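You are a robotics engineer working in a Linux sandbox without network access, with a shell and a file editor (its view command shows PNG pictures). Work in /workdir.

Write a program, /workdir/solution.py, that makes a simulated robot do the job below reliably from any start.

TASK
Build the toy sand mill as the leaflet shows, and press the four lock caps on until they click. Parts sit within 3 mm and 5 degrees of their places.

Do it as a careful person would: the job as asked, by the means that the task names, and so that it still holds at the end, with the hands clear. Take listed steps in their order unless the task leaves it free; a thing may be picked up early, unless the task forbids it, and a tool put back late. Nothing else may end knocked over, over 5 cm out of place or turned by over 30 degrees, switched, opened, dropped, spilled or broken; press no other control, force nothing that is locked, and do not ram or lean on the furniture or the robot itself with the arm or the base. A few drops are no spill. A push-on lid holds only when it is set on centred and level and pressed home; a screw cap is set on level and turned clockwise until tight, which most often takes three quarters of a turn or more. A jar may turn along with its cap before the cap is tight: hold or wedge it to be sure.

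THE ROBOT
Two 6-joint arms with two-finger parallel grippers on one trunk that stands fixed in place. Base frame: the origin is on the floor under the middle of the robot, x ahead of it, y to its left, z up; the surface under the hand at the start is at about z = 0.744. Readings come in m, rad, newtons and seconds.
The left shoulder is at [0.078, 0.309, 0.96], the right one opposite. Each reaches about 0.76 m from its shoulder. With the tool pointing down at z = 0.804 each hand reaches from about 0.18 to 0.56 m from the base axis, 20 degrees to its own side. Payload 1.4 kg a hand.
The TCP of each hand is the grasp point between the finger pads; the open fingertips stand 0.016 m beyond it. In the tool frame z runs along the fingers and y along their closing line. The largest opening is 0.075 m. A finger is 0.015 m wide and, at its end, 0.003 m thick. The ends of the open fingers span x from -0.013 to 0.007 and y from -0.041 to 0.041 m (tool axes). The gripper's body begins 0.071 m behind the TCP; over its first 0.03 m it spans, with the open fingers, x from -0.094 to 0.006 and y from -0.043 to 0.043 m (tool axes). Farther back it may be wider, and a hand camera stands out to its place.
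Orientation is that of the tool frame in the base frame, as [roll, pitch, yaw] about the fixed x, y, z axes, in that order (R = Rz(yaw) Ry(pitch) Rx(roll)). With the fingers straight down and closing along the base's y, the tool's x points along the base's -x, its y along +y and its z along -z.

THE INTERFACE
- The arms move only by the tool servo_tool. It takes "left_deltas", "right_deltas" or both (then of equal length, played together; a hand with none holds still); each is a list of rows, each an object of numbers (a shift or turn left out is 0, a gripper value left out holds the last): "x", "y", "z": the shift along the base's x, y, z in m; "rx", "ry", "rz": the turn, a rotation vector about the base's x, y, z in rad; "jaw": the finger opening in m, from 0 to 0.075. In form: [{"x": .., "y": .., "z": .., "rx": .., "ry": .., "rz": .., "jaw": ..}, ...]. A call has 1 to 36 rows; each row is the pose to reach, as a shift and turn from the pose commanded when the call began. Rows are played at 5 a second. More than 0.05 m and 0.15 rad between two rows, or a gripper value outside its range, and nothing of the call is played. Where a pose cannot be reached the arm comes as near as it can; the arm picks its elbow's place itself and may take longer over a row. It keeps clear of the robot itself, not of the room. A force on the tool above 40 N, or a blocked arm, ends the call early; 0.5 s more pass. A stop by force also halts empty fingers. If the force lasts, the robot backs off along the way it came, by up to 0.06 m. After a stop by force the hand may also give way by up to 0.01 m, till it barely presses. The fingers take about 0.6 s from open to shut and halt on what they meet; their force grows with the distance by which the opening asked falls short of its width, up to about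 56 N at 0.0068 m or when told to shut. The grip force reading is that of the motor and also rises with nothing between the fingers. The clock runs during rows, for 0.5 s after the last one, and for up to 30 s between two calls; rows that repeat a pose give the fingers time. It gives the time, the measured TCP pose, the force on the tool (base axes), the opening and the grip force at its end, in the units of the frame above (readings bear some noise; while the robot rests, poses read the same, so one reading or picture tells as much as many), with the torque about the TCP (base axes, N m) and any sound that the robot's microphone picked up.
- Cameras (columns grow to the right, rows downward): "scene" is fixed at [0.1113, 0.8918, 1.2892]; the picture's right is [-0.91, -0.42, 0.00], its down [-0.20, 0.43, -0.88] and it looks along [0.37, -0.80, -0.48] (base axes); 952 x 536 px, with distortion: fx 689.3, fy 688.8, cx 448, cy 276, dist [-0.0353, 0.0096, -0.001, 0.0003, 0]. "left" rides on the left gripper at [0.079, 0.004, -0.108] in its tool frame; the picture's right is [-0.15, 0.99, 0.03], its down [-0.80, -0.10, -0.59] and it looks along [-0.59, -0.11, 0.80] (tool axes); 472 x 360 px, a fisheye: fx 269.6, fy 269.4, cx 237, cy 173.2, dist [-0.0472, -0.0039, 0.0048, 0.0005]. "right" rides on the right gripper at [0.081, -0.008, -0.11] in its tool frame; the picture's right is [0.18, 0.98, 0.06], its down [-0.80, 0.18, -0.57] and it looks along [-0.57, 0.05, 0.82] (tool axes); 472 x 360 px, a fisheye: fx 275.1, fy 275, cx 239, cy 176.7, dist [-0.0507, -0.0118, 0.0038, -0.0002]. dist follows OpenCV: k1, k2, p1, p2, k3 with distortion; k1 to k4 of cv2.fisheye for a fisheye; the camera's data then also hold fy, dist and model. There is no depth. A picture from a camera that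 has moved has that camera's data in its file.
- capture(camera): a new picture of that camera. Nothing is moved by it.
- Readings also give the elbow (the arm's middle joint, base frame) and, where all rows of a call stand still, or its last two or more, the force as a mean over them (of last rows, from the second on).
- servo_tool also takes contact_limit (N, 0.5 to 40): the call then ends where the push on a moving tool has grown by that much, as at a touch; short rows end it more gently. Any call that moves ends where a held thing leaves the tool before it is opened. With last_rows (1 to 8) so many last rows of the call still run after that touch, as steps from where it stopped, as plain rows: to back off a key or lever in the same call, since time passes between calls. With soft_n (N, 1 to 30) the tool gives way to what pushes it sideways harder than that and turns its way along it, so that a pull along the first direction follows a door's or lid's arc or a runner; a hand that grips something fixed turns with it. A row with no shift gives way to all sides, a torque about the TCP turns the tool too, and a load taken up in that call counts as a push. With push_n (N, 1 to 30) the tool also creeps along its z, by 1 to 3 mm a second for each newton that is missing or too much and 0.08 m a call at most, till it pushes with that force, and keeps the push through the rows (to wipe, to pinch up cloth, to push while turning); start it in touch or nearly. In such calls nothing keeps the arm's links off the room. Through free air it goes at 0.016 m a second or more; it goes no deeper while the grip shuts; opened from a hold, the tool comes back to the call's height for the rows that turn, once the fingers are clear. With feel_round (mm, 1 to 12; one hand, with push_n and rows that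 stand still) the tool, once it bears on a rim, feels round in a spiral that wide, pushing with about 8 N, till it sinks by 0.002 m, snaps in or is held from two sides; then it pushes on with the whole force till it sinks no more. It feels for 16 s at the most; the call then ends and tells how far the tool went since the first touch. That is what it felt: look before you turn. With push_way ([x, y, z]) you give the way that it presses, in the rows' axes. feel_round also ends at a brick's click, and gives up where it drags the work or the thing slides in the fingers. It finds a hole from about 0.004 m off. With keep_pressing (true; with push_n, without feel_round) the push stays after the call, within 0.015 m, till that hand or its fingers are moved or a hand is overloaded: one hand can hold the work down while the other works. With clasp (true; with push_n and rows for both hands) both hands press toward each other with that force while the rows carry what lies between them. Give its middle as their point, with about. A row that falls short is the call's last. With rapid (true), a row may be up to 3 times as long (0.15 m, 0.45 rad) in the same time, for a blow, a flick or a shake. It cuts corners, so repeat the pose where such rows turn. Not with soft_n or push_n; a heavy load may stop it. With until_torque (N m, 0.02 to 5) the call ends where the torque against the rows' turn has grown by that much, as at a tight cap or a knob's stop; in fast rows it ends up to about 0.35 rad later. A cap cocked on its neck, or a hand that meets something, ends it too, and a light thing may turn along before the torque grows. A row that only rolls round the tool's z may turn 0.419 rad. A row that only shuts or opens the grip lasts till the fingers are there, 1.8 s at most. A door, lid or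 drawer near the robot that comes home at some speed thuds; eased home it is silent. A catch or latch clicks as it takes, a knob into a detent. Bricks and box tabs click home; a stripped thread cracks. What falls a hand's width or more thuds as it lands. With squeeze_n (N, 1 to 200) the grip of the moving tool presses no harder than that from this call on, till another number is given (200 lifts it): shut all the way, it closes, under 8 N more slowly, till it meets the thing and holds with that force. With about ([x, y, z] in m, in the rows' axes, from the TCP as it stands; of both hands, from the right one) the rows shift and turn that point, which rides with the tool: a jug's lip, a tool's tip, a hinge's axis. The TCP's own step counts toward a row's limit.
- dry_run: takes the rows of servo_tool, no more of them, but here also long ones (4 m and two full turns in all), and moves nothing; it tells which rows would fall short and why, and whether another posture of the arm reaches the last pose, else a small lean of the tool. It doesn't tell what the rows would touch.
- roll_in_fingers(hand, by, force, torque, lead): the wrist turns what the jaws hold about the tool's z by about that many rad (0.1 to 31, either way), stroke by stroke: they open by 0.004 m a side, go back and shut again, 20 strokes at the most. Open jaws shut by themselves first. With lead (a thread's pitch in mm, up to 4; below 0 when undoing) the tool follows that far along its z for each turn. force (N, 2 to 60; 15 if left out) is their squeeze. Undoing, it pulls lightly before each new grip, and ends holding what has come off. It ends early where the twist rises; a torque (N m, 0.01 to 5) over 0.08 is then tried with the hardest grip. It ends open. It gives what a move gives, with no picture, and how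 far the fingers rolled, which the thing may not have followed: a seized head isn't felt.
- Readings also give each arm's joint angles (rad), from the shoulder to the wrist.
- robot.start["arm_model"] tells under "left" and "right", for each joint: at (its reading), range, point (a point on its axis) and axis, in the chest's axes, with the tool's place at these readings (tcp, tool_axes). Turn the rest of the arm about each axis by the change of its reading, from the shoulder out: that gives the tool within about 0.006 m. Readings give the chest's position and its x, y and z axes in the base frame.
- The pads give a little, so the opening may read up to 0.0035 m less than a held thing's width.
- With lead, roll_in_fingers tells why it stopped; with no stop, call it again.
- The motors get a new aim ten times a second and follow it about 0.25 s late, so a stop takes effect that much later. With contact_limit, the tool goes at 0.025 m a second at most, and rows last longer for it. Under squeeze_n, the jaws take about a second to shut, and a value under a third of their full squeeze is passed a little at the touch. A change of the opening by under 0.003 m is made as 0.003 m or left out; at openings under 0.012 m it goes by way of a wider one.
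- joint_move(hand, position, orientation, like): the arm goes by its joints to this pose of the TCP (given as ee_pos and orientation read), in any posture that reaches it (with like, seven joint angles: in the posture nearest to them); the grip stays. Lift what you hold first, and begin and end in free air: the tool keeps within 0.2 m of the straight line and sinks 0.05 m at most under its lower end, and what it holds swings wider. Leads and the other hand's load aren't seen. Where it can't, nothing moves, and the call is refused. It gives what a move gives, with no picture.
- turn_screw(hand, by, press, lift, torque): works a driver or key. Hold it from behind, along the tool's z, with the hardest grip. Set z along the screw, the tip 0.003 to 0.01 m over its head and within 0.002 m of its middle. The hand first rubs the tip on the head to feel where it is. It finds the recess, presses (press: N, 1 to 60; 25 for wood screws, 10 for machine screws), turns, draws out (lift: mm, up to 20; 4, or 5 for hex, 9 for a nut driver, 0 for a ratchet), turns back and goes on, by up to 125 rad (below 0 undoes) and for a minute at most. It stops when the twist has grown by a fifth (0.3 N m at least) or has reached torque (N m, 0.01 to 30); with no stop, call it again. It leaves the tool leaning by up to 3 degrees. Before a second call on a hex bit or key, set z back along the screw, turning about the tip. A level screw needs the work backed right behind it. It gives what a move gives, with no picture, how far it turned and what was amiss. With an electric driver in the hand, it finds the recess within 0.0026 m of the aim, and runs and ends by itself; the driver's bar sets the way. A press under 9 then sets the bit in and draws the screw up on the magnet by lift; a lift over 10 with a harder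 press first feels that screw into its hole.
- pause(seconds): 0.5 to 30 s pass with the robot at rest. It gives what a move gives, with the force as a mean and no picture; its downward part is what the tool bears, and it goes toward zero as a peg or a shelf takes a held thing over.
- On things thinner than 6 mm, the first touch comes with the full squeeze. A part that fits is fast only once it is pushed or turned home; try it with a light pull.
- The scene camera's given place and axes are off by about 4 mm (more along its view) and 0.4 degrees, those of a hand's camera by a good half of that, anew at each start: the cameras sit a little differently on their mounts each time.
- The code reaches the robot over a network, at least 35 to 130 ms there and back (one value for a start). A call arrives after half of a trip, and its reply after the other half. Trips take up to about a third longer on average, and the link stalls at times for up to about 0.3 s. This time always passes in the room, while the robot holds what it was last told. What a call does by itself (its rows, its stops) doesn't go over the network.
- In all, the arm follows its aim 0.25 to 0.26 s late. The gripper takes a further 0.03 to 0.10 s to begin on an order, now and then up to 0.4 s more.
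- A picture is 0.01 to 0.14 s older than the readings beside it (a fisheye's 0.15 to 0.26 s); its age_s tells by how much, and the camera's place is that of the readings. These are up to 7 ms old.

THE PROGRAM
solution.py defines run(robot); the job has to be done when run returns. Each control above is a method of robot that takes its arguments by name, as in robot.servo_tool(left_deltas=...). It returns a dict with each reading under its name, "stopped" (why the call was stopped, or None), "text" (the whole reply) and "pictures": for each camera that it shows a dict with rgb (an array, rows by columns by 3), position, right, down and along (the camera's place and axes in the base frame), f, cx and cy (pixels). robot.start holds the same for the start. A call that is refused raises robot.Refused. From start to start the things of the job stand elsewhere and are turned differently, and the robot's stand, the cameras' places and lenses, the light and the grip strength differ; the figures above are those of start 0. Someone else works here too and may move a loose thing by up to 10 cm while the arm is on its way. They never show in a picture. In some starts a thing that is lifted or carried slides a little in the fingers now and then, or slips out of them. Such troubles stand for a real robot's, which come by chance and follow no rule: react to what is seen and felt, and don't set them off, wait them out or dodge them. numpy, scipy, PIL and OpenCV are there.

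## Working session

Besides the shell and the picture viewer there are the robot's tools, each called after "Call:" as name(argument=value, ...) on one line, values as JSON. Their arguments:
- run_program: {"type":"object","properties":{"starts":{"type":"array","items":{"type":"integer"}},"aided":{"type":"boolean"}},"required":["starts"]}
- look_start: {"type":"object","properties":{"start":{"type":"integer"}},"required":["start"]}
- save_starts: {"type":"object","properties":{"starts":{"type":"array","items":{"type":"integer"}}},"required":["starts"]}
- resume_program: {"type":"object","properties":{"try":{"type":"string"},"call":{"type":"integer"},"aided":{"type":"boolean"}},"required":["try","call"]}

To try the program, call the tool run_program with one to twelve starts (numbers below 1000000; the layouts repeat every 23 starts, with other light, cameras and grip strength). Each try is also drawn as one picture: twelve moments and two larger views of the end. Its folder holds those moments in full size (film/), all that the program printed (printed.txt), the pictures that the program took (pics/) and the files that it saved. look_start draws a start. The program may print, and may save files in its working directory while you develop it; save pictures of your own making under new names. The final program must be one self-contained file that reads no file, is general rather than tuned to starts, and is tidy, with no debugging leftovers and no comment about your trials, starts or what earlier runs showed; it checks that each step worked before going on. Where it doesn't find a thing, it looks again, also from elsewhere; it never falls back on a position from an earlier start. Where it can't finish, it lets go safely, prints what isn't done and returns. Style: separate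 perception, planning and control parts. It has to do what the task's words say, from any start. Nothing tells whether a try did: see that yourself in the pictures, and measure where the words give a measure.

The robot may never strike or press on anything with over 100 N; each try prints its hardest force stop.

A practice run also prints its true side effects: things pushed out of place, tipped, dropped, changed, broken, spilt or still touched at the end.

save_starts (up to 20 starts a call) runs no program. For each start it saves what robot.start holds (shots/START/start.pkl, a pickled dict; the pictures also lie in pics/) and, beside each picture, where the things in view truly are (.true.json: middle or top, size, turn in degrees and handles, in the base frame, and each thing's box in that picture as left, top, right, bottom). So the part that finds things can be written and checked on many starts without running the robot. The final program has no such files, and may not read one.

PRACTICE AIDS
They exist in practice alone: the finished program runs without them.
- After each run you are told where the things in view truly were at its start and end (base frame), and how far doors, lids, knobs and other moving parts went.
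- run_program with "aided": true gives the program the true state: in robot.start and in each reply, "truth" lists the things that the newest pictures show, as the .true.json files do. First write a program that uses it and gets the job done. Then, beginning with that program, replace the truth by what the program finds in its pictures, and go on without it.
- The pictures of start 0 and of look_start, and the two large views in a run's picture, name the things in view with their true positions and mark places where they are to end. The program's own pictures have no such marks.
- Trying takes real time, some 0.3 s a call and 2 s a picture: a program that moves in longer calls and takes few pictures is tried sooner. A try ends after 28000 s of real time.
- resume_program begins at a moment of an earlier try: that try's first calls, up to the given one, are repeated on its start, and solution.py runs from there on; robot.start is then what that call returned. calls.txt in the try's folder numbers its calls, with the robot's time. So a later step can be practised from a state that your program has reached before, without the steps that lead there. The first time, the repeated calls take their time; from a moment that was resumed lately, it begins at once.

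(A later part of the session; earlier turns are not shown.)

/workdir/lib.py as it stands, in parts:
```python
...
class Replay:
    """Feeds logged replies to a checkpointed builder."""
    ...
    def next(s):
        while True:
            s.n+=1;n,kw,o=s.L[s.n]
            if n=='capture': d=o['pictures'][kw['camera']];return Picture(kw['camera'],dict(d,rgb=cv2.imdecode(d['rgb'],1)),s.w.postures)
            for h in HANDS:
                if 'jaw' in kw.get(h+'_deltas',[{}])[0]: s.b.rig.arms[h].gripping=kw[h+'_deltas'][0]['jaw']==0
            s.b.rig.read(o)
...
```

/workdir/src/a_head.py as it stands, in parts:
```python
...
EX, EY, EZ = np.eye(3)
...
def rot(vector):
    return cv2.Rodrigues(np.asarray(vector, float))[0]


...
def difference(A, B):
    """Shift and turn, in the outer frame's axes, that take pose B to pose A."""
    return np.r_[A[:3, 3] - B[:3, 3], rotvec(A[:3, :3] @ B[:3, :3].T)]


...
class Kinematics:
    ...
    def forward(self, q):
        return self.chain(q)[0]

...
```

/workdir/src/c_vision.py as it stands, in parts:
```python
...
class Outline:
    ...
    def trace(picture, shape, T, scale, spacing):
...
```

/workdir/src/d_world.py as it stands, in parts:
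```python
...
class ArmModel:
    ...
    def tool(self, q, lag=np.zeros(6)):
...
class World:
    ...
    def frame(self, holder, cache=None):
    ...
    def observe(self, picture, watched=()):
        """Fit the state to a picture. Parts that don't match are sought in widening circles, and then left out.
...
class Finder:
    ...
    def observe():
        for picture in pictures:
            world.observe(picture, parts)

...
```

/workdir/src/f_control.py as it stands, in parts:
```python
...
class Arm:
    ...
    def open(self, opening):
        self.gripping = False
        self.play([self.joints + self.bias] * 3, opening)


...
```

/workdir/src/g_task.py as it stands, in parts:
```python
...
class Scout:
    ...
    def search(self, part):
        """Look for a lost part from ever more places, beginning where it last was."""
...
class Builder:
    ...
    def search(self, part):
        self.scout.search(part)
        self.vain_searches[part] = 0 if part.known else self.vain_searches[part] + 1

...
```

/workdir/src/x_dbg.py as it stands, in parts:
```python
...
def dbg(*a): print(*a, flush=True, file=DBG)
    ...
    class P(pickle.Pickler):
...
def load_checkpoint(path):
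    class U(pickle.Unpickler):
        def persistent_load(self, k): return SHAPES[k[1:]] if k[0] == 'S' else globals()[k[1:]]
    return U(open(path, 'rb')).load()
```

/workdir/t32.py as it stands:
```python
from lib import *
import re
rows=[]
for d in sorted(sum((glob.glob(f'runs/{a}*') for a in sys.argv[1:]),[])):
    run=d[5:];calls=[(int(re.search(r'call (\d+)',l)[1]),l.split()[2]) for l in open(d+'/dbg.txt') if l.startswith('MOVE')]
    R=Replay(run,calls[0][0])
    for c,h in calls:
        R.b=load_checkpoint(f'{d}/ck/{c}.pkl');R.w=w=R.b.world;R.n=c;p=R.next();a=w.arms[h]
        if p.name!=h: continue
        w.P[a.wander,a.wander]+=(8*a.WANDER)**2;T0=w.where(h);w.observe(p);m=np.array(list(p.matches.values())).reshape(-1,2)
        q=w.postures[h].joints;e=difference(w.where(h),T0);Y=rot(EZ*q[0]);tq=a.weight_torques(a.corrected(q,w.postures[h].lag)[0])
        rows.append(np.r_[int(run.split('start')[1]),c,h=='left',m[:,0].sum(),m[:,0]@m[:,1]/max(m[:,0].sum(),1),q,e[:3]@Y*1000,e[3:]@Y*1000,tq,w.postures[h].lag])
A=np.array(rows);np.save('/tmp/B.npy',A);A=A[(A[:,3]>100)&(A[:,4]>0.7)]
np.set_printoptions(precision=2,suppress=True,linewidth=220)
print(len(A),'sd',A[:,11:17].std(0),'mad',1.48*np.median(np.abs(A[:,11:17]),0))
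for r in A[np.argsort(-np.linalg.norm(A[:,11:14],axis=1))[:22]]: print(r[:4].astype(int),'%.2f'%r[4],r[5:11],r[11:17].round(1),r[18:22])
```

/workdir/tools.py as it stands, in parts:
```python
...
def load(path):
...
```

```bash
cd /workdir && sed -i 's/^import re$/import re,lib/; s/R.b=load_checkpoint/R.b=lib.load_checkpoint/' t32.py && time python3 t32.py 010 011
```

```text
223 sd [1.63 1.82 1.37 3.22 5.1  3.86] mad [0.83 1.4  1.04 2.3  3.26 3.63]
[  1  56   1 421] 0.98 [-0.21  1.25  0.5   1.29  0.5   1.41] [-10.7   4.2  -6.2  -2.5  26.6   3.7] [13.32  5.12 -0.01 -0.26]
[ 16  24   1 373] 0.98 [-0.54  0.95  1.13  0.44 -0.19 -0.35] [ -4.7  -9.    1.    1.2   2.  -10.1] [12.53  5.6   0.71  0.09]
[ 11  67   0 220] 0.96 [0.05 1.36 0.6  0.02 0.17 0.17] [-5.2 -6.5 -2.1  3.3 25.2 -2.1] [14.78  6.37  1.32 -0.06]
[ 15  24   1 552] 0.97 [-0.3   1.11  0.77  0.8  -0.1  -0.11] [  0.9  -7.6  -3.5  -2.7   2.  -13.7] [13.59  5.83  0.72  0.03]
[ 22  70   0 323] 0.97 [-0.2   0.88  1.11  0.9  -0.03 -0.02] [-5.4 -2.8 -4.2  5.5 16.1 -2. ] [11.86  5.22  0.21  0.01]
[ 17 148   1 366] 0.80 [0.03 1.26 0.37 1.18 0.19 0.87] [-6.1  2.9 -2.7  4.3 19.8  2.7] [13.63  5.41  0.35 -0.13]
[ 16  81   1 656] 0.97 [-0.07  0.36  2.08  0.23 -0.06 -0.16] [ 7.1  1.1 -0.1  2.  -9.4  3.4] [7.76 4.57 0.53 0.03]
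[  8  86   0 215] 0.98 [0.28 1.37 0.48 0.48 0.75 0.62] [-5.   3.7 -3.2  5.6 20.2  0.7] [14.46  6.02  0.9  -0.29]
[ 16  39   0 238] 0.95 [ 0.2   1.3   0.87  0.17 -0.08 -1.59] [-1.5 -4.  -5.4 -2.7  8.4 -1.6] [14.24  5.93  1.14  0.04]
[ 15 162   1 176] 0.97 [-0.05  1.18  0.73  0.43 -0.07 -0.02] [ 1.7 -5.5 -3.6 -0.6 -3.  -6.6] [14.23  6.22  1.14  0.01]
[ 17  65   1 419] 0.99 [-0.31  1.17  0.63  0.77 -0.17 -0.22] [-5.2 -1.3 -3.  -3.7 15.7 -0.9] [13.76  5.84  0.72  0.05]
[ 16 233   1 162] 0.93 [0.16 0.73 1.45 0.5  0.01 0.03] [-5.7  0.1  0.6 -0.7  9.8  3.4] [10.9   5.27  0.5  -0.01]
[ 17  37   1 541] 0.99 [-0.24  0.99  0.98  0.61 -0.26 -0.36] [ 2.1 -4.5  1.5 -1.3 -5.2 -5.6] [13.03  5.74  0.7   0.1 ]
[ 11  86   0 374] 0.97 [ 0.19  1.14  0.7   1.11 -0.37 -1.09] [-3.4 -2.1 -3.2  0.4  8.6 -0.3] [13.11  5.28  0.16  0.17]
[  2  93   1 272] 0.98 [-1.04  0.91  1.    0.81  0.09  0.21] [  2.9   2.3   3.6   2.9 -10.4  -5.3] [12.53  5.62  0.53 -0.06]
[ 14  24   1 488] 0.98 [ 0.18  0.86  1.21  0.88 -0.32 -0.98] [-0.2 -4.1 -2.2 -2.   6.9 -4.5] [11.79  5.16  0.23  0.15]
[ 12  24   1 576] 0.96 [-0.04  0.57  1.72  0.87 -0.31 -1.59] [ 1.8 -3.8 -0.7 -1.  -5.5 -3.6] [ 9.19  4.5  -0.03  0.18]
[ 19  24   1 399] 0.99 [-0.65  1.1   0.77  0.99 -0.1  -0.38] [ 0.8 -4.1 -0.1  2.9 -2.7 -8.1] [13.26  5.57  0.46  0.06]
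[ 15 381   1 134] 0.96 [-0.32  1.24  0.81  0.29  0.16  0.17] [ 1.5 -3.6 -1.5 -0.1 -4.4 -3.2] [14.25  6.06  1.13 -0.07]
[ 19 145   1 237] 0.78 [ 0.19  0.95  0.86  1.01 -0.07 -0.29] [  1.6   3.3  -2.  -24.3   4.6  -6.1] [12.73  5.61  0.48  0.02]
[ 17 348   0 119] 0.94 [ 0.15  0.89  1.13  0.46 -0.06 -0.1 ] [ 0.8 -3.8 -1.4  5.2 -1.8 -2.4] [12.67  5.94  0.94  0.04]
[ 11  24   0 466] 0.97 [ 0.19  0.98  0.88  0.71 -0.17 -0.12] [-0.4  2.3  3.3 -0.4 -4.2  1.8] [13.02  5.83  0.71  0.05]
real	0m35.929s
user	0m34.295s
sys	0m1.368s
```

```bash
cd /workdir && cat plot.py | head -20; cat > t33.py <<'E'
from lib import *
import re,lib
# true tool poses (as fitted with a loose arm) for the first two pictures of each move, in the frame of the base part
out={}
for d in sorted(sum((glob.glob(f'runs/{a}*') for a in sys.argv[1:]),[])):
    run=d[5:];calls=[(int(re.search(r'call (\d+)',l)[1]),l.split()[2]) for l in open(d+'/dbg.txt') if l.startswith('MOVE')]
    R=Replay(run,calls[0][0]);w0=R.w
    for c,h in calls:
        R.b=lib.load_checkpoint(f'{d}/ck/{c}.pkl');R.w=w=R.b.world;R.n=c;a=w.arms[h]
        for k in range(2):
            try: p=R.next()
            except IndexError: break
            if p.name!=h: break
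            w.P[a.wander,a.wander]+=(8*a.WANDER)**2;w.observe(p);w.P[a.wander,a.wander]+=(8*a.WANDER)**2;w.observe(p);m=np.array(list(p.matches.values())).reshape(-1,2)
            q,lag=w.postures[h][:2];g=w.frame(h);S=g.slopes@w.P@g.slopes.T
            if m[:,0].sum()>100 and m[:,0]@m[:,1]/m[:,0].sum()>0.7: out.setdefault((run,h),[]).append((q,lag,g.T,a.kin.forward(q),w0.arms[h].tool(q,lag).T,k,np.sqrt(np.trace(S[3:,3:]))))
pickle.dump(out,open('/tmp/C.pkl','wb'))
E
python3 t33.py 010 011; python3 - <<'E'
from lib import *
C=pickle.load(open('/tmp/C.pkl','rb'))
for key,v in C.items():
    r=sorted((q[2],(difference(T,T0)[3:]@rot(EZ*q[0]))[1]*1000,k) for q,lag,T,F,T0,k,s in v if s<0.006)
    if r and r[0][0]<0.72: print(key[0][9:],key[1][0],' '.join('%.2f%s%d'%(a,':;'[k],b) for a,b,k in r))
E
```

```text
import numpy as np,cv2
def scatter(x,y,col,xl,yl,xs,ys,title,W=1600,H=400):
    im=np.full((H,W,3),255,np.uint8);X=lambda v:int((v-xl[0])/(xl[1]-xl[0])*W);Y=lambda v:int(H-(v-yl[0])/(yl[1]-yl[0])*H)
    for v in np.arange(xl[0],xl[1],xs): cv2.line(im,(X(v),0),(X(v),H),(210,210,210));cv2.putText(im,'%.2g'%v,(X(v)+2,H-4),0,0.45,0)
    for v in np.arange(yl[0],yl[1],ys): cv2.line(im,(0,Y(v)),(W,Y(v)),(210,210,210));cv2.putText(im,'%.3g'%v,(2,Y(v)-2),0,0.45,0)
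    for a,b,c in zip(x,y,col): cv2.circle(im,(X(a),Y(b)),2,c,-1)
    cv2.putText(im,title,(W//2,20),0,0.7,0,2);return im
1 l 0.44;22 0.50:19 1.07:-1 1.15;-1 1.56:-2 1.63;0 1.80:-3 1.87;-1
1 r 0.63:-1 0.73;-1 0.89:2 0.98;1 1.30:-7 1.35;-1 1.64:-3 1.68;0 2.04:-6 2.08;-2 2.40:-9 2.42;-2
11 r 0.70:1 0.79;-3 0.81:-4 0.88:-4 0.89;-5 1.00;-5 1.02:-3 1.13;-5 1.45:-5 1.52;-3 1.55:-2 1.61;0 1.90:-5 1.97;-1 2.06:-1 2.09;1 2.17:-5 2.18:0 2.22;-1 2.25;-2 2.29:-3 2.34;-3
17 l 0.37:15 0.40;14 0.54:3 0.60;2 0.63:8 0.73;0 0.85:-8 0.92;-8 0.98:-4 1.08;0 1.22:-2 1.30;-4 1.85:-5 1.92;-6
19 l 0.42:9 0.77:-2 0.86:2 0.88;-3 0.89;3 0.99:-2 0.99;23 1.08;-1 1.20:4 1.31;4 1.44:-5 1.50:3 1.51;-2 1.56;2 2.04:-3 2.09;-3 2.14:-2 2.24;-2
15 l 0.70:4 0.73:-1 0.74:2 0.77;4 0.77:2 0.81:0 0.81;2 0.82;-2 0.87;0 0.89;-8 0.97:-3 1.03;-4 1.11:-5 1.17;-5 1.28:-3 1.34:-1 1.36;-3 1.36:-3 1.39:0 1.40;-1 1.41;-1 1.43;3 1.94:-1 1.98;0
18 l 0.68:0 0.73;-1 1.12:-4 1.20;-4 1.38:-3 1.43;-3 1.53:-2 1.59:2 1.60;-3 1.65;1 1.74:-3 1.81;-4 2.26:-3 2.30:-6 2.31;0 2.38;-4
22 r 0.43:56 0.47:44 0.47:47 1.11:11 1.13;12
```

```bash
cd /workdir && ls && wc -l src/*.py && cat mk.sh && cat src/a_head.py src/b_shapes.py
```

```text
__pycache__
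att.py
bak
cal.pkl
cal.py
d.sh
dev.py
dims.json
ed.py
g.py
gz.py
kin.pkl
layouts.pkl
lib.py
mk.sh
mv.sh
o1
o2
o3
o4
p.py
pics
plot.py
runs
shots
solution.py
src
st.py
start0
t1.py
t10.py
t11.py
t12.py
t13.py
t14.py
t15.py
t16.py
t17.py
t18.py
t19.py
t2.py
t20.py
t21.py
t22.py
t23.py
t24.py
t25.py
t26.py
t27.py
t28.py
t29.py
t3.py
t30.py
t31.py
t32.py
t33.py
t4.py
t5.py
t6.py
t7.py
t8.py
t9.py
tools.py
v
   174 src/a_head.py
   186 src/b_shapes.py
    97 src/b_shapes_dev.py
   211 src/c_vis_dev.py
   298 src/c_vision.py
   654 src/d_world.py
    19 src/e0.py
    39 src/e1.py
    27 src/e2.py
    51 src/e3.py
   528 src/e_plan.py
   164 src/f_control.py
   473 src/g_task.py
     6 src/h_run.py
    36 src/x_dbg.py
    26 src/x_log.py
    14 src/x_run.py
  3003 total
#!/bin/bash
# mk.sh dev-tail : builds a dev solution
cat $(ls src/[a-h]_*.py | grep -v dev) src/x_log.py "$@" > solution.py && python3 -m py_compile solution.py
import os; os.environ["OPENBLAS_NUM_THREADS"] = "1"  # dev
import collections
import functools
import itertools
import math

import cv2
import numpy as np
from scipy import ndimage
from scipy.spatial import ConvexHull, cKDTree
from scipy.spatial.transform import Rotation

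# ======================================================================================
# Geometry and arm kinematics
# ======================================================================================

EX, EY, EZ = np.eye(3)
HANDS = ("left", "right")


def unit(v):
    v = np.asarray(v, float)
    return v / np.maximum(np.linalg.norm(v, axis=-1, keepdims=True), 1e-12)


def rot(vector):
    return cv2.Rodrigues(np.asarray(vector, float))[0]


def rotvec(matrix):
    return Rotation.from_matrix(matrix).as_rotvec()


def pose(position=(0, 0, 0), turn=None):
    T = np.eye(4)
    T[:3, 3] = position
    if turn is not None:
        T[:3, :3] = turn
    return T


def inverse(T):
    return pose(-T[:3, :3].T @ T[:3, 3], T[:3, :3].T)


def apply(T, points):
    return np.asarray(points, float) @ T[:3, :3].T + T[:3, 3]


def shifted(T, shift):
    return pose(T[:3, 3] + shift, T[:3, :3])


def difference(A, B):
    """Shift and turn, in the outer frame's axes, that take pose B to pose A."""
    return np.r_[A[:3, 3] - B[:3, 3], rotvec(A[:3, :3] @ B[:3, :3].T)]


def apart(A, B):
    """The distance between two poses; a turn counts as the way it takes at a part's size."""
    return np.linalg.norm(difference(A, B) * [1, 1, 1, 0.05, 0.05, 0.05])


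def moved(T, step):
    return pose(T[:3, 3] + step[:3], rot(step[3:6]) @ T[:3, :3])


def skew(v):
    return np.array([[0, -v[2], v[1]], [v[2], 0, -v[0]], [-v[1], v[0], 0]])


def adjoint(T):
    """Takes a twist (velocity at the origin, turn) from the pose's frame to the outer frame."""
    A = np.zeros((6, 6))
    A[:3, :3] = A[3:, 3:] = T[:3, :3]
    A[:3, 3:] = skew(T[:3, 3]) @ T[:3, :3]
    return A


def turning(a, b):
    """The shortest turn that takes direction a to direction b."""
    axis = np.cross(a, b)
    return rot(unit(axis) * math.atan2(np.linalg.norm(axis), np.dot(a, b)))


def read_pose(reply, hand):
    return pose(reply[hand + "_ee_pos"], Rotation.from_euler("xyz", reply[hand + "_orientation"]).as_matrix())


def heading(T):
    return math.atan2(T[1, 0], T[0, 0])


def wrap(angle, period=2 * math.pi):
    return (angle + period / 2) % period - period / 2


class Kinematics:
    """Closed-form model of one arm. Joints: yaw, shoulder, elbow, wrist pitch, wrist swing, roll."""

    OFFSET, UPPER, FORE, FORE_BEND, WRIST = 0.02, 0.264, 0.2523, -0.24, 0.0743
    TCP = np.array([0.044, 0.0, 0.166])
    LOW = np.array([-1.9, -1.0, 0.36, -1.535, -1.535, -2.059])
    HIGH = np.array([1.9, 2.059, 2.9, 1.535, 1.535, 2.059])

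    def __init__(self, hand, start):
        self.hand = hand
        axis_point = start["arm_model"][hand]["point"][0]
        self.origin = np.array([axis_point[0], axis_point[1], round(start["chest position"][2], 3)])

    def joints(self, reply):
        """The joint angles that fit both the joint readings and the finer reading of the tool's pose."""
        q, s = reply[self.hand + "_joint angles"], -1 if self.hand == "left" else 1
        q = np.array([s * q[0], q[1], q[3], q[4], s * (q[5] - math.pi / 2), s * q[6]])
        weights = np.array([12, 12, 12, 2, 2, 2])
        J, error = self.jacobian(q) * weights[:, None], difference(read_pose(reply, self.hand), self.forward(q))
        return q + np.linalg.solve(J.T @ J + np.eye(6), J.T @ (error * weights))

    def chain(self, q):
        """Tool pose, and a point on and the direction of each joint's axis."""
        yaw = rot(EZ * q[0])
        out, side = yaw[:, 0], yaw[:, 1]
        along = lambda angle: out * math.sin(angle) + EZ * math.cos(angle)
        shoulder = self.origin + self.OFFSET * out
        elbow = shoulder + self.UPPER * along(q[1])
        wrist = elbow + self.FORE * along(q[1] + q[2] + self.FORE_BEND)
        pitch = q[1] + q[2] + q[3]
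        centre = wrist + self.WRIST * along(pitch)
        pitched = yaw @ rot(EY * pitch)
        tool = pitched @ rot(EX * q[4]) @ rot(EZ * q[5])
        points = np.array([self.origin, shoulder, elbow, wrist, centre, centre])
        axes = np.array([EZ, side, side, side, pitched[:, 0], tool[:, 2]])
        return pose(centre + tool @ self.TCP, tool), points, axes

    def forward(self, q):
        return self.chain(q)[0]

    def jacobian(self, q, point=(0, 0, 0)):
        """Slopes of the shift of a point on the tool, and of the tool's turn."""
        T, points, axes = self.chain(q)
        return np.vstack([np.cross(axes, apply(T, point) - points).T, axes.T])

    def inverse(self, T):
        """Joint angles for one tool pose or a stack of them. Beyond reach the elbow is at its limit."""
        R = T[..., :3, :3]
        x, y, z = np.moveaxis(T[..., :3, 3] - R @ self.TCP - self.origin, -1, 0)
        yaw = np.arctan2(y, x)
        cos, sin = np.cos(yaw)[..., None], np.sin(yaw)[..., None]
        out, side = cos * R[..., 0, :] + sin * R[..., 1, :], cos * R[..., 1, :] - sin * R[..., 0, :]
        swing, roll = -np.arcsin(np.clip(side[..., 2], -1, 1)), np.arctan2(side[..., 0], side[..., 1])
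        pitch = np.arctan2(out[..., 2], R[..., 2, 2]) % (2 * math.pi)
        r, h = np.hypot(x, y) - self.OFFSET - self.WRIST * np.sin(pitch), z - self.WRIST * np.cos(pitch)
        cos_bend = (r * r + h * h - self.UPPER ** 2 - self.FORE ** 2) / (2 * self.UPPER * self.FORE)
        bend = np.arccos(np.clip(cos_bend, -1, math.cos(self.LOW[2] + self.FORE_BEND)))
        shoulder = np.arctan2(r, h) - np.arctan2(self.FORE * np.sin(bend), self.UPPER + self.FORE * np.cos(bend))
        elbow = bend - self.FORE_BEND
        return np.stack([yaw, shoulder, elbow, pitch - shoulder - elbow, swing, roll], -1)

    def slack(self, q):
        """Distance in rad to the nearest joint limit."""
        return np.minimum(q - self.LOW, self.HIGH - q).min(-1)

    def nearest(self, T, margin=0.05):
        """Joint angles that put the tool at this pose, leaning it as little as the joints' limits ask for."""
        side = unit(np.cross(EZ, T[:3, 3] - self.origin))
        q, lean = self.inverse(T), 0.0
        for step in (0.03, 0.001) if self.slack(q) < margin else ():
            leans = np.array(sorted(lean + step * np.arange(-30, 31), key=abs))
            poses = np.tile(T, (len(leans), 1, 1))
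            poses[:, :3, :3] = Rotation.from_rotvec(np.outer(leans, side)).as_matrix() @ T[:3, :3]
            options = self.inverse(poses)
            best = np.minimum(self.slack(options), margin).argmax()
            q, lean = options[best], leans[best]
        return np.clip(q, self.LOW, self.HIGH)


# ======================================================================================
# Shapes of the parts and of the robot (mm; the kit's true scale is measured at run time)
# ======================================================================================

PIN_X, PIN_Y, PIN_RADIUS, PIN_HEIGHT = 38.27, 34.45, 4.88, 13.5
PLATE_HEIGHT, POST_RADIUS = 11.3, 9.27
POST_HEIGHT = {"short": 55.6, "tall": 83.7}
BAR_TOP = {"short": 37.0, "tall": 47.5}
PADDLE_RADIUS, DRUM_RADIUS = {"big": 36.1, "small": 26.6}, {"big": 29.55, "small": 20.5}
DRUM_HALF, AXLE_RADIUS = 16.15, 3.9
DECK_THICKNESS, DECK_SINK, COLLAR_RADIUS, COLLAR_TOP = 5.0, 1.3, 23.6, 21.0
HOPPER_RADIUS, HOPPER_WALL, HOPPER_HEIGHT, LEDGE_HEIGHT = 35.8, 2.0, 52.6, 46.2
SPOUT_RADIUS, SPOUT_HEIGHT = 18.5, 10.2
SIEVE_RADIUS, KNOB_RADIUS, KNOB_TOP, CAP_RADIUS, CAP_HEIGHT = 32.67, 7.8, 22.4, 9.08, 15.2
TIP_LENGTH, TIP_HALF = 16.5, 6.5
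KIT = {"base": 1, "tall": 2, "short": 2, "hopper": 1, "sieve": 1, "big": 1, "small": 1, "deck": 1, "cap": 4}
NAMES = {"base": "mill base", "short": "short side frame", "tall": "tall side frame", "big": "big paddle wheel",
         "small": "small paddle wheel", "deck": "top deck", "cap": "lock cap", "hopper": "sand hopper",
         "sieve": "hopper sieve"}
FRAMES, WHEELS, ROUND = ("short", "tall"), ("big", "small"), ("cap", "hopper", "sieve")
LEANS = {kind: np.radians(angles) for kind, angles in {
    "base": [0], "short": [0, 90], "tall": [0, 90], "big": [0, 44], "small": [0, 35], "deck": [0], "cap": [0, 90],
    "hopper": [0, 68, 180], "sieve": [0, 142]}.items()}
CORNERS = [(1, 1), (1, -1), (-1, -1), (-1, 1)]
MM = 0.001


def lean_of(kind, T):
    """How far a part at this pose leans from the way it stands in the mill."""
    return math.asin(min(abs(T[2, 1]), 1)) if kind in WHEELS else math.acos(np.clip(T[2, 2], -1, 1))


def symmetries(kind):
    count = 24 if kind in ROUND else 2
    return np.array([pose(turn=rot(EZ * 2 * math.pi * k / count)) for k in range(count)])


class Piece:
    """A convex solid, given by its corners."""

    def __init__(self, corners, edged):
        self.corners = np.asarray(corners, float) * MM
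        self.centre = (self.corners.min(0) + self.corners.max(0)) / 2
        self.radius = np.linalg.norm(self.corners - self.centre, axis=1).max()
        self.planes = np.unique(ConvexHull(self.corners).equations.round(7), axis=0)
        self.edged = edged

    def distance(self, points):
        return (points @ self.planes[:, :3].T + self.planes[:, 3]).max(1)


class Shape:
    """A union of convex pieces. Pictures are searched for the outlines of the edged pieces and for the marks:
    level loops, each with the depth of the wall below it."""

    def __init__(self, edged=(), plain=(), marks=()):
        self.pieces = [Piece(p, True) for p in edged] + [Piece(p, False) for p in plain]
        self.marks = [(loop * MM, wall * MM) for loop, wall in marks]
        self.corners = np.vstack([p.corners for p in self.pieces])
        self.low, self.high = self.corners.min(0), self.corners.max(0)
        self.centre = (self.low + self.high) / 2
        self.radius = np.linalg.norm(self.corners - self.centre, axis=1).max()

    def distance(self, points):
        return np.min([piece.distance(points) for piece in self.pieces], axis=0)

    @functools.lru_cache(maxsize=None)
    def spread(self, count, depth):
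        """Well spread points that lie at least that deep inside."""
        points = np.random.default_rng(0).uniform(self.low, self.high, (12000, 3))
        points = np.vstack([points, self.corners])
        distance = self.distance(points)
        points = points[distance <= max(-depth, 0.6 * distance.min()) + 1e-6]
        gaps, chosen = np.linalg.norm(points - self.centre, axis=1) + 0.01, []
        for _ in range(count):
            chosen.append(points[gaps.argmax()])
            gaps = np.minimum(gaps, np.linalg.norm(points - chosen[-1], axis=1))
        return np.array(chosen)

    def skin(self):
        """Points on the surface, about 4 mm apart."""
        points = [self.corners]
        for piece in self.pieces:
            for triangle in piece.corners[ConvexHull(piece.corners).simplices]:
                n = int(np.linalg.norm(triangle - triangle[[1, 2, 0]], axis=1).max() / 0.004) + 1
                points.append(np.array([(i, j, n - i - j) for i in range(n + 1) for j in range(n + 1 - i)]) @ triangle / n)
        points = np.vstack(points)
        points = points[self.distance(points) > -0.0003]
        return points[np.unique((points / 0.004).round(), axis=0, return_index=True)[1]]


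def circle(radius, count, x=0.0, y=0.0):
    angle = np.arange(count) * 2 * math.pi / count
    radius = radius * (1 + (math.pi / count) ** 2 / 3)
    return np.c_[x + radius * np.cos(angle), y + radius * np.sin(angle)]


def level(outline, z):
    return np.c_[outline, np.full(len(outline), float(z))]


def lathe(profile, count, x=0.0, y=0.0):
    return np.vstack([level(circle(r, count, x, y), z) for r, z in profile])


def domed(radius, foot, top, fillet):
    return [(radius, foot)] + [(radius - fillet * (1 - math.cos(a)), top - fillet * (1 - math.sin(a)))
                               for a in np.radians([0, 30, 60, 90])]


def box(x, y, z):
    return np.array(list(itertools.product(x, y, z)), float)


def pin(x, y, foot):
    return lathe(domed(PIN_RADIUS, foot, foot + PIN_HEIGHT, 3.25), 12, x, y)


def base_shape():
    def rim(inset, z):
        angle = np.radians(np.arange(0, 91, 11.25))
        corner = np.c_[61.6 + (29 - inset) * np.cos(angle), 33.9 + (29 - inset) * np.sin(angle)]
        return level(np.vstack([corner * signs for signs in CORNERS]), z)
    plate = np.vstack([rim(1.35, 0), rim(0, 1.2), rim(0, PLATE_HEIGHT - 1.75), rim(1.75, PLATE_HEIGHT)])
    return Shape([plate] + [pin(i * PIN_X, j * PIN_Y, PLATE_HEIGHT) for i, j in CORNERS])


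def frame_shape(kind):
    top, bar = POST_HEIGHT[kind], BAR_TOP[kind]
    horn = [(4.65, 0), (4.65, 7.2), (7.2, 11.8), (12.6, 11.8), (18.9, 0)]
    pieces = [box((-31, 31), (-4.75, 4.75), (bar - 14.9, bar))]
    for side in (1, -1):
        pieces += [lathe([(POST_RADIUS, 0), (POST_RADIUS, top - 1.6), (POST_RADIUS - 1.6, top)], 20, side * PIN_X),
                   pin(side * PIN_X, 0, top),
                   np.array([(side * x, y, bar + z) for y in (-4.75, 4.75) for x, z in horn])]
    return Shape(pieces)


def wheel_shape(kind):
    rollers = [(DRUM_RADIUS[kind], DRUM_HALF, 28), (6.55, 28.25, 14), (AXLE_RADIUS, 44.75, 12)]
    paddle = box((-PADDLE_RADIUS[kind], PADDLE_RADIUS[kind]), (-DRUM_HALF, DRUM_HALF), (-1.4, 1.4))
    return Shape([lathe([(r, -half), (r, half)], count)[:, [0, 2, 1]] for r, half, count in rollers]
                 + [paddle @ rot(EY * math.radians(22.5 + 45 * k)).T for k in range(4)])


def deck_shape():
    holes = [(level(circle(4.53, 14, i * PIN_X, j * PIN_Y), DECK_THICKNESS), 0) for i, j in CORNERS]
    edge = level(np.array(CORNERS) * [52.2, 48.14], DECK_THICKNESS)
    return Shape(plain=[np.vstack([edge, edge * [1, 1, 0]]),
                        lathe([(COLLAR_RADIUS, DECK_THICKNESS), (COLLAR_RADIUS, COLLAR_TOP)], 28)],
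                 marks=holes + [(edge, DECK_THICKNESS)])


def hopper_shape():
    outer, inner = circle(HOPPER_RADIUS, 24), circle(HOPPER_RADIUS - HOPPER_WALL, 24)
    sectors = [np.vstack([outer[[k - 1, k]], inner[[k - 1, k]]]) for k in range(24)]
    rim = [np.vstack([level(sector, 43.5), level(sector, HOPPER_HEIGHT)]) for sector in sectors]
    funnel = lathe([(20.5, SPOUT_HEIGHT), (HOPPER_RADIUS - 0.2, 43.5), (HOPPER_RADIUS - 0.2, LEDGE_HEIGHT)], 24)
    return Shape(rim + [lathe([(SPOUT_RADIUS, 0), (SPOUT_RADIUS, SPOUT_HEIGHT)], 24)], [funnel])


def finger_shape(side):
    """In tool axes, with the pad's face at y = 0."""
    tip = [(5.9, -0.1, 16.5), (5.9, 2.8, 16.5), (-7.2, -0.1, 16.5), (-7.2, 2.8, 16.5), (5.55, 8.1, -12),
           (5.55, 1.4, -55), (5.55, 15, -55), (-50, 1.4, -35), (-50, 12, -35), (-50, 1.4, -55), (-50, 15, -55)]
    root = [(5.5, 8, -12), (-20, 8, -12), (5.5, 27, -50), (5.5, 27, -58), (5.5, 1, -58), (-50, 1, -35),
            (-95, 1, -52), (-95, 1, -58), (-95, 25, -58), (-95, 25, -52)]
    return Shape([np.array(tip) * [1, side, 1]], [np.array(root) * [1, side, 1]])


SHAPES = {
    "base": base_shape(), "deck": deck_shape(), "hopper": hopper_shape(),
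    "short": frame_shape("short"), "tall": frame_shape("tall"),
    "big": wheel_shape("big"), "small": wheel_shape("small"),
    "sieve": Shape([lathe([(SIEVE_RADIUS, 0), (SIEVE_RADIUS, 2.3)], 32),
                    lathe([(KNOB_RADIUS, 2.3), (KNOB_RADIUS, KNOB_TOP - 1.5), (KNOB_RADIUS - 1.5, KNOB_TOP)], 16)]),
    "cap": Shape([lathe(domed(CAP_RADIUS, 0, CAP_HEIGHT, 4.0), 20)]),
    "finger+": finger_shape(1), "finger-": finger_shape(-1),
    "palm": Shape(plain=[box((-94, 7), (-46, 46), (-86, -55)), lathe([(32, -86), (32, -200)], 10, -44)]),
    "bracket": Shape(plain=[box((-15, 75), (-12, 12), (-128, -114)), box((70, 100), (-22, 22), (-136, -105))]),
    "link": Shape(plain=[lathe([(45, -30), (45, 290)], 8)]),
    "wrist": Shape(plain=[lathe([(48, -40), (48, 105)], 8)]),
}
```

```bash
cd /workdir && cat src/c_vision.py
```

```text
# ======================================================================================
# Perception: pictures, colours and edges
# ======================================================================================

PAINT = {"base": "blue", "short": "red", "sieve": "red", "small": "orange", "tall": "green", "big": "yellow",
         "hopper": "yellow", "cap": "purple", "deck": "white"}
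# Range of hue in degrees, usual chroma, and usual chroma distance from the table top.
COLOURS = {"blue": (195, 246, (-0.41, -0.33), 0.75), "red": (-25, 27, (0.68, 0.08), 0.48),
           "orange": (2, 36, (0.6, 0.22), 0.38), "yellow": (33, 66, (0.47, 0.49), 0.38),
           "green": (80, 160, (-0.19, 0.45), 0.48), "purple": (250, 325, (0.06, -0.42), 0.58)}
USUAL_TABLE = np.array([0.2, 0.16])


def chroma(rgb):
    """Hue and saturation as a point in the plane."""
    r, g, b = rgb[..., 0], rgb[..., 1], rgb[..., 2]
    top = np.maximum(np.maximum(r, g), b) + 6
    return np.stack([(r - (g + b) / 2) / top, (g - b) * 0.866 / top], -1)


def likeness(colours, paint, table):
    """How much chroma values look like a paint rather than like the table, from 0 to 1."""
    if paint == "white":
        way = unit(np.array([0.04, 0.03]) - table)
        near = np.clip((0.24 - np.linalg.norm(colours - (table + 0.18 * way), axis=-1)) / 0.08, 0, 1)
        return near * np.clip(((colours - table) @ way - 0.05) / 0.06, 0, 1)
    low, high, usual, contrast = COLOURS[paint]
    hue = np.degrees(np.arctan2(colours[..., 1], colours[..., 0]))
    inside = (high - low) / 2 - np.abs(wrap(hue - (low + high) / 2, 360))
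    strength = (colours - table) @ unit(usual - table) / contrast
    return np.clip(0.5 + inside / 8, 0, 1) * np.clip((strength - 0.3) / 0.4, 0, 1)


class Picture:
    """A picture, its lens, and the arms' postures when it was taken."""

    def __init__(self, name, data, postures):
        self.name, self.postures = name, dict(postures)
        self.rgb = np.ascontiguousarray(data["rgb"])
        self.height, self.width = self.rgb.shape[:2]
        self.focal = np.array([data["f"], data.get("fy", data["f"])], float)
        self.middle = np.array([data["cx"], data["cy"]], float)
        self.dist = np.array(data.get("dist", np.zeros(5)), float)
        self.fisheye = data.get("model") == "fisheye"
        u, _, vt = np.linalg.svd(np.array([data["right"], data["down"], data["along"]], float).T)
        self.stated = self.camera = pose(data["position"], u @ vt)
        self.table = USUAL_TABLE
        self.matches = {}

    def project(self, points):
        k = self.dist
        if self.fisheye:
            r = np.hypot(points[:, 0], points[:, 1]) + 1e-12
            angle = np.arctan2(r, points[:, 2])
            a = np.minimum(angle, 1.3) ** 2
            flat = points[:, :2] * (angle * (1 + a * (k[0] + a * (k[1] + a * (k[2] + a * k[3])))) / r)[:, None]
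        else:
            x, y = (points[:, :2] / np.maximum(points[:, 2:], 1e-3)).T
            a = np.minimum(x * x + y * y, 1.5)
            gain = 1 + a * (k[0] + a * (k[1] + a * k[4]))
            flat = np.c_[x * gain + 2 * k[2] * x * y + k[3] * (a + 2 * x * x),
                         y * gain + k[2] * (a + 2 * y * y) + 2 * k[3] * x * y]
        return flat * self.focal + self.middle

    def rays(self, pixels):
        flat = (np.asarray(pixels, float) - self.middle) / self.focal
        k = self.dist
        if self.fisheye:
            r = np.hypot(flat[:, 0], flat[:, 1]) + 1e-12
            angle = r
            for _ in range(6):
                a = np.minimum(angle, 1.3) ** 2
                angle = r / (1 + a * (k[0] + a * (k[1] + a * (k[2] + a * k[3]))))
            return np.c_[flat * (np.sin(angle) / r)[:, None], np.cos(angle)]
        guess = np.c_[flat, np.ones(len(flat))]
        for _ in range(4):
            guess[:, :2] += flat - (self.project(guess) - self.middle) / self.focal
        return unit(guess)

    def locate(self, points):
        """Pixels of points in the room."""
        return self.project(apply(inverse(self.camera), points))

    def inside(self, pixels, margin=3):
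        u, v = pixels[..., 0], pixels[..., 1]
        ok = (u > margin) & (v > margin) & (u < self.width - 1 - margin) & (v < self.height - 1 - margin)
        if self.fisheye:
            ok &= np.hypot(u - self.middle[0], v - self.middle[1]) < 0.94 * self.focal[0] - margin
        return ok

    def sample(self, pixels):
        return cv2.remap(self.rgb, pixels.astype(np.float32), None, cv2.INTER_LINEAR,
                         borderMode=cv2.BORDER_REPLICATE).astype(np.float32)

    def table_tint(self, height):
        """The chroma of the table top, or None if too little of it shows."""
        x, y = np.meshgrid(np.arange(0.27, 0.68, 0.015), np.arange(-0.5, 0.5, 0.015))
        pixels = self.locate(level(np.c_[x.ravel(), y.ravel()], height))
        rgb = self.sample(pixels[None])[0][self.inside(pixels)]
        colours = chroma(rgb)
        plausible = (np.linalg.norm(colours - USUAL_TABLE, axis=1) < 0.19) & (rgb.max(1) > 100)
        return np.median(colours[plausible], 0) if plausible.sum() > 60 else None


def shown(pictures, part):
    """True or False where pictures tell whether a part is where it is believed to be, else None.
    Parts of the mill hide each other, so for them one good view is enough."""
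    counts, shares = np.array([picture.matches.get(part, (0, 0.0)) for picture in pictures]).T
    if part.built and np.any((counts >= 15) & (shares >= 0.55)):
        return True
    return None if counts.sum() < 10 else bool(counts @ shares >= 0.55 * counts.sum())


def first_hits(bodies, rays):
    """Index of and distance to the nearest body on each ray. A body is (kind, pose in the camera, scale)."""
    def cone(to, radius):
        reach = to @ to - radius ** 2
        return math.sqrt(reach) if reach > 0 else -np.inf

    which, depth = np.full(len(rays), -1), np.full(len(rays), np.inf)
    for index, (kind, T, scale) in enumerate(bodies):
        shape = SHAPES[kind]
        eye = -T[:3, :3].T @ T[:3, 3] / scale
        near = np.flatnonzero(rays @ (T[:3, :3] @ (shape.centre - eye)) > cone(shape.centre - eye, shape.radius))
        if not len(near):
            continue
        local = rays[near] @ T[:3, :3]
        for piece in shape.pieces:
            some = np.flatnonzero(local @ (piece.centre - eye) > cone(piece.centre - eye, piece.radius))
            if not len(some):
                continue
            height = piece.planes[:, :3] @ eye + piece.planes[:, 3]
            front = height > 0
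            if not front.any():
                continue
            nearness = (piece.planes[:, :3] / -height[:, None]) @ local[some].T
            enter, leave = nearness[front].min(0), nearness[~front].max(0)
            hit = (enter > 0) & (enter >= leave)
            rows, distance = near[some[hit]], scale / enter[hit]
            closer = distance < depth[rows]
            which[rows[closer]], depth[rows[closer]] = index, distance[closer]
    return which, depth


def loops(shape, eye):
    """The closed outlines of a shape as seen from a point, each with its wall's depth if it is a mark, else -1."""
    for piece in shape.pieces:
        if piece.edged:
            way = piece.centre - eye
            way /= math.sqrt(way @ way)
            side = skew(way)[:, 2 if abs(way[2]) < 0.9 else 0]
            seen = (piece.corners - eye) @ np.array([side, skew(way) @ side, way]).T
            if seen[:, 2].min() > 0.005:
                flat = (seen[:, :2] / seen[:, 2:]).astype(np.float32)
                yield piece.corners[cv2.convexHull(flat, clockwise=False, returnPoints=False)[:, 0]], -1
    yield from (mark for mark in shape.marks if eye[2] > mark[0][0, 2])


class Outline:
    """Points on the visible outlines of some bodies, each with its outward direction in the picture."""

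    def __init__(self, picture, bodies, wanted, spacing=3.0):
        rows = [(np.zeros(0, int), np.zeros(0)) + (np.zeros((0, 3)),) * 4]
        for index in wanted:
            kind, T, scale = bodies[index]
            for local, ahead, wall in self.trace(picture, SHAPES[kind], T, scale, spacing):
                rows.append((np.full(len(local), index), np.full(len(local), wall), local,
                             *(apply(T, p * scale) for p in (local, ahead, local - max(wall, 0) / 2 * EZ))))
        self.body, wall, self.local, self.point, ahead, below = (np.concatenate(c) for c in zip(*rows))
        self.pixel, self.is_mark = picture.project(self.point), wall >= 0
        along = unit(picture.project(ahead) - self.pixel)
        self.normal = np.c_[along[:, 1], -along[:, 0]]
        # Where a mark's wall shows, the light decides whether its top or its foot makes the edge.
        self.vague = np.maximum(((picture.project(below) - self.pixel) * self.normal).sum(1), 0)
        walled = self.vague > 0
        self.local[walled, 2] -= wall[walled] / 2
        self.point[walled], self.pixel[walled] = below[walled], picture.project(below[walled])
        self.keep(picture.inside(self.pixel, 4) & (self.point[:, 2] > 0.01))
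        self.keep(self.visible(picture, bodies))

    @staticmethod
    def trace(picture, shape, T, scale, spacing):
        centre = apply(T, shape.centre * scale)
        size = 1.2 * shape.radius / np.linalg.norm(centre) * picture.focal[0]
        if not picture.inside(picture.project(centre[None]), -size)[0]:
            return
        eye = -T[:3, :3].T @ T[:3, 3] / scale
        for loop, wall in loops(shape, eye):
            loop = np.concatenate([loop, loop[:1]])
            length = np.linalg.norm(np.diff(unit(loop - eye), axis=0), axis=1) * picture.focal[0] + 1e-9
            ends = np.cumsum(length)
            count = max(int(ends[-1] / spacing), 4)
            at = (np.arange(count) + 0.5) * ends[-1] / count
            k = np.searchsorted(ends, at)
            pace = (loop[k + 1] - loop[k]) / length[k, None]
            local = loop[k + 1] - pace * (ends[k] - at)[:, None]
            yield local, local + 0.05 * pace, wall

    def visible(self, picture, bodies):
        """Which points are neither hidden nor in front of something of the same colour."""
        offsets = np.array([-3.0, -0.8, 1.0, 3.0])
        probes = self.pixel + self.normal * offsets[:, None, None]
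        which, depth = (a.reshape(4, -1) for a in first_hits(bodies, picture.rays(probes.reshape(-1, 2))))
        paints = np.array([PAINT.get(b[0], "dark").replace("orange", "red") for b in bodies] + [""])
        distance = np.linalg.norm(self.point, axis=1)
        own = (which[1] == self.body) & ((which[0] == self.body) | (depth[0] > distance))
        clear = ((paints[which[2:]] != paints[self.body]) & (depth[2:] > distance - 0.006)).all(0)
        on_face = (depth > distance - 0.002 - 4 * np.abs(offsets[:, None]) * distance / picture.focal[0]).all(0)
        on_tip = (paints[self.body] != "dark") | (self.local[:, 2] > np.where(self.local[:, 0] < -0.01, -0.02, -0.008))
        return own & on_tip & np.where(self.is_mark, on_face, clear)

    def keep(self, mask):
        for name, value in list(vars(self).items()):
            setattr(self, name, value[mask])

    def profiles(self, picture, offsets):
        spots = self.pixel[:, None] + self.normal[:, None] * offsets[..., None]
        along = np.c_[-self.normal[:, 1], self.normal[:, 0]][:, None] * 0.6
        return (picture.sample(spots + along) + picture.sample(spots - along)) / 2

    def seek(self, picture, bodies, reach):
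        """Find each point's edge within its reach (pixels): its weight, and the plane of sight that holds it."""
        self.weight, self.plane = np.zeros(0), np.zeros((0, 3))
        if not len(self.body):
            return
        paints = np.array([PAINT.get(b[0], "dark") for b in bodies])[self.body]
        rough, clearness = self.colour_step(picture, paints, reach + self.vague)
        found, steepness = self.steepest(picture, rough, (paints != "dark") & (paints != "white"))
        edge = self.pixel + self.normal * found[:, None]
        self.weight = np.clip((clearness - 0.2) / 0.3, 0, 1) * np.clip(steepness / 6, 0, 1) * picture.inside(edge)
        beside = edge + np.c_[-self.normal[:, 1], self.normal[:, 0]] * 0.5
        self.plane = unit(np.cross(picture.rays(beside), picture.rays(edge)))
        self.plane *= picture.focal[0] / np.linalg.norm(self.point, axis=1, keepdims=True)

    def colour_step(self, picture, paints, reach):
        """Where along each normal the body's colour ends, and how clearly."""
        half = int(math.ceil(reach.max()))
        offsets = np.arange(-half - 3.0, half + 4.0)
        rgb = self.profiles(picture, offsets[None])
        like = np.zeros(rgb.shape[:2])
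        for paint in np.unique(paints):
            some = rgb[paints == paint]
            if paint == "dark":
                light = some.max(2)
                value = np.clip(1.5 - (light - np.minimum(light.min(1, keepdims=True), 100)) / 35, 0, 1)
            else:
                value = likeness(chroma(some), paint, picture.table)
            if paint == "white":
                light = np.log(some.min(2) + 8)
                brightest = ndimage.maximum_filter1d(light * (value > 0.5), 9, axis=1)
                value *= np.clip(1.15 + (light - brightest) / 0.35, 0, 1)
            like[paints == paint] = value
        steps = ndimage.correlate1d(like, np.array([1, 1, 1, 0, -1, -1, -1]) / 3, axis=1)[:, 3:-3]
        share = offsets[3:-3] / reach[:, None]
        best = (steps * (1 - 0.5 * share ** 2) - 9 * (np.abs(share) > 1)).argmax(1)
        return offsets[3:-3][best], steps[np.arange(len(best)), best]

    def steepest(self, picture, rough, coloured):
        """The edge to a fraction of a pixel. On coloured bodies, mere shading counts for little."""
        offsets = np.arange(-8, 9) * 0.5
        rgb = self.profiles(picture, rough[:, None] + offsets)
        own = rgb[:, 2:5].mean(1)
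        change, shade = rgb[:, -5:-2].mean(1) - own, unit(own)
        change -= 0.75 * coloured[:, None] * shade * (change * shade).sum(1, keepdims=True)
        signal = np.einsum("nkc,nc->nk", rgb, unit(change))
        slope = signal[:, 2:] - signal[:, :-2]
        window = slope[:, 3:-3].argmax(1)[:, None] + np.arange(7)
        slope = np.take_along_axis(slope, window, 1)
        mass = np.maximum(slope - 0.4 * slope[:, 3:4], 0) + 1e-6
        return rough + (mass * offsets[1:-1][window]).sum(1) / mass.sum(1), slope[:, 3]

    def equations(self, index, T, scale, swell, spread):
        """One body's residuals in pixels, their slopes by its twist, scale and swell, their weights for a robust
        fit with this spread, and how well each point is matched."""
        own = self.body == index
        arm = self.local[own] @ T[:3, :3].T
        point, plane = arm * scale + T[:3, 3], self.plane[own]
        slopes = np.c_[plane, np.cross(point, plane), (plane * arm).sum(1), np.ones(len(point))]
        residual, vague = (plane * point).sum(1) + swell, self.vague[own]
        weight = self.weight[own] / (spread ** 2 + residual ** 2 + (3 * vague) ** 2)
        return residual, slopes, weight, self.weight[own] * (np.abs(residual) < 2.2 * spread + vague)

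    def common_shift(self, picture, bodies, reach):
        """Take as the edges the one shift of the whole picture that puts the outlines best on their colours."""
        paints = np.array([PAINT.get(b[0], "dark") for b in bodies])[self.body]
        colours = chroma(cv2.blur(picture.rgb, (5, 5)).astype(np.float32))
        steps = np.arange(-reach, reach + 1, 2.5)
        shifts = np.stack(np.meshgrid(steps, steps), -1).reshape(-1, 1, 2)
        score = -4 * (shifts[:, 0] ** 2).sum(1) / reach ** 2
        for paint in set(paints) & set(COLOURS):
            like = likeness(colours, paint, picture.table).astype(np.float32)
            for sign in (1, -1):
                spots = (self.pixel - sign * 3.5 * self.normal)[paints == paint] + shifts
                score += sign * cv2.remap(like, spots.astype(np.float32), None, cv2.INTER_NEAREST,
                                          borderMode=cv2.BORDER_REPLICATE).sum(1)
        self.pixel = self.pixel + shifts[score.argmax()] * (paints != "dark")[:, None]
```

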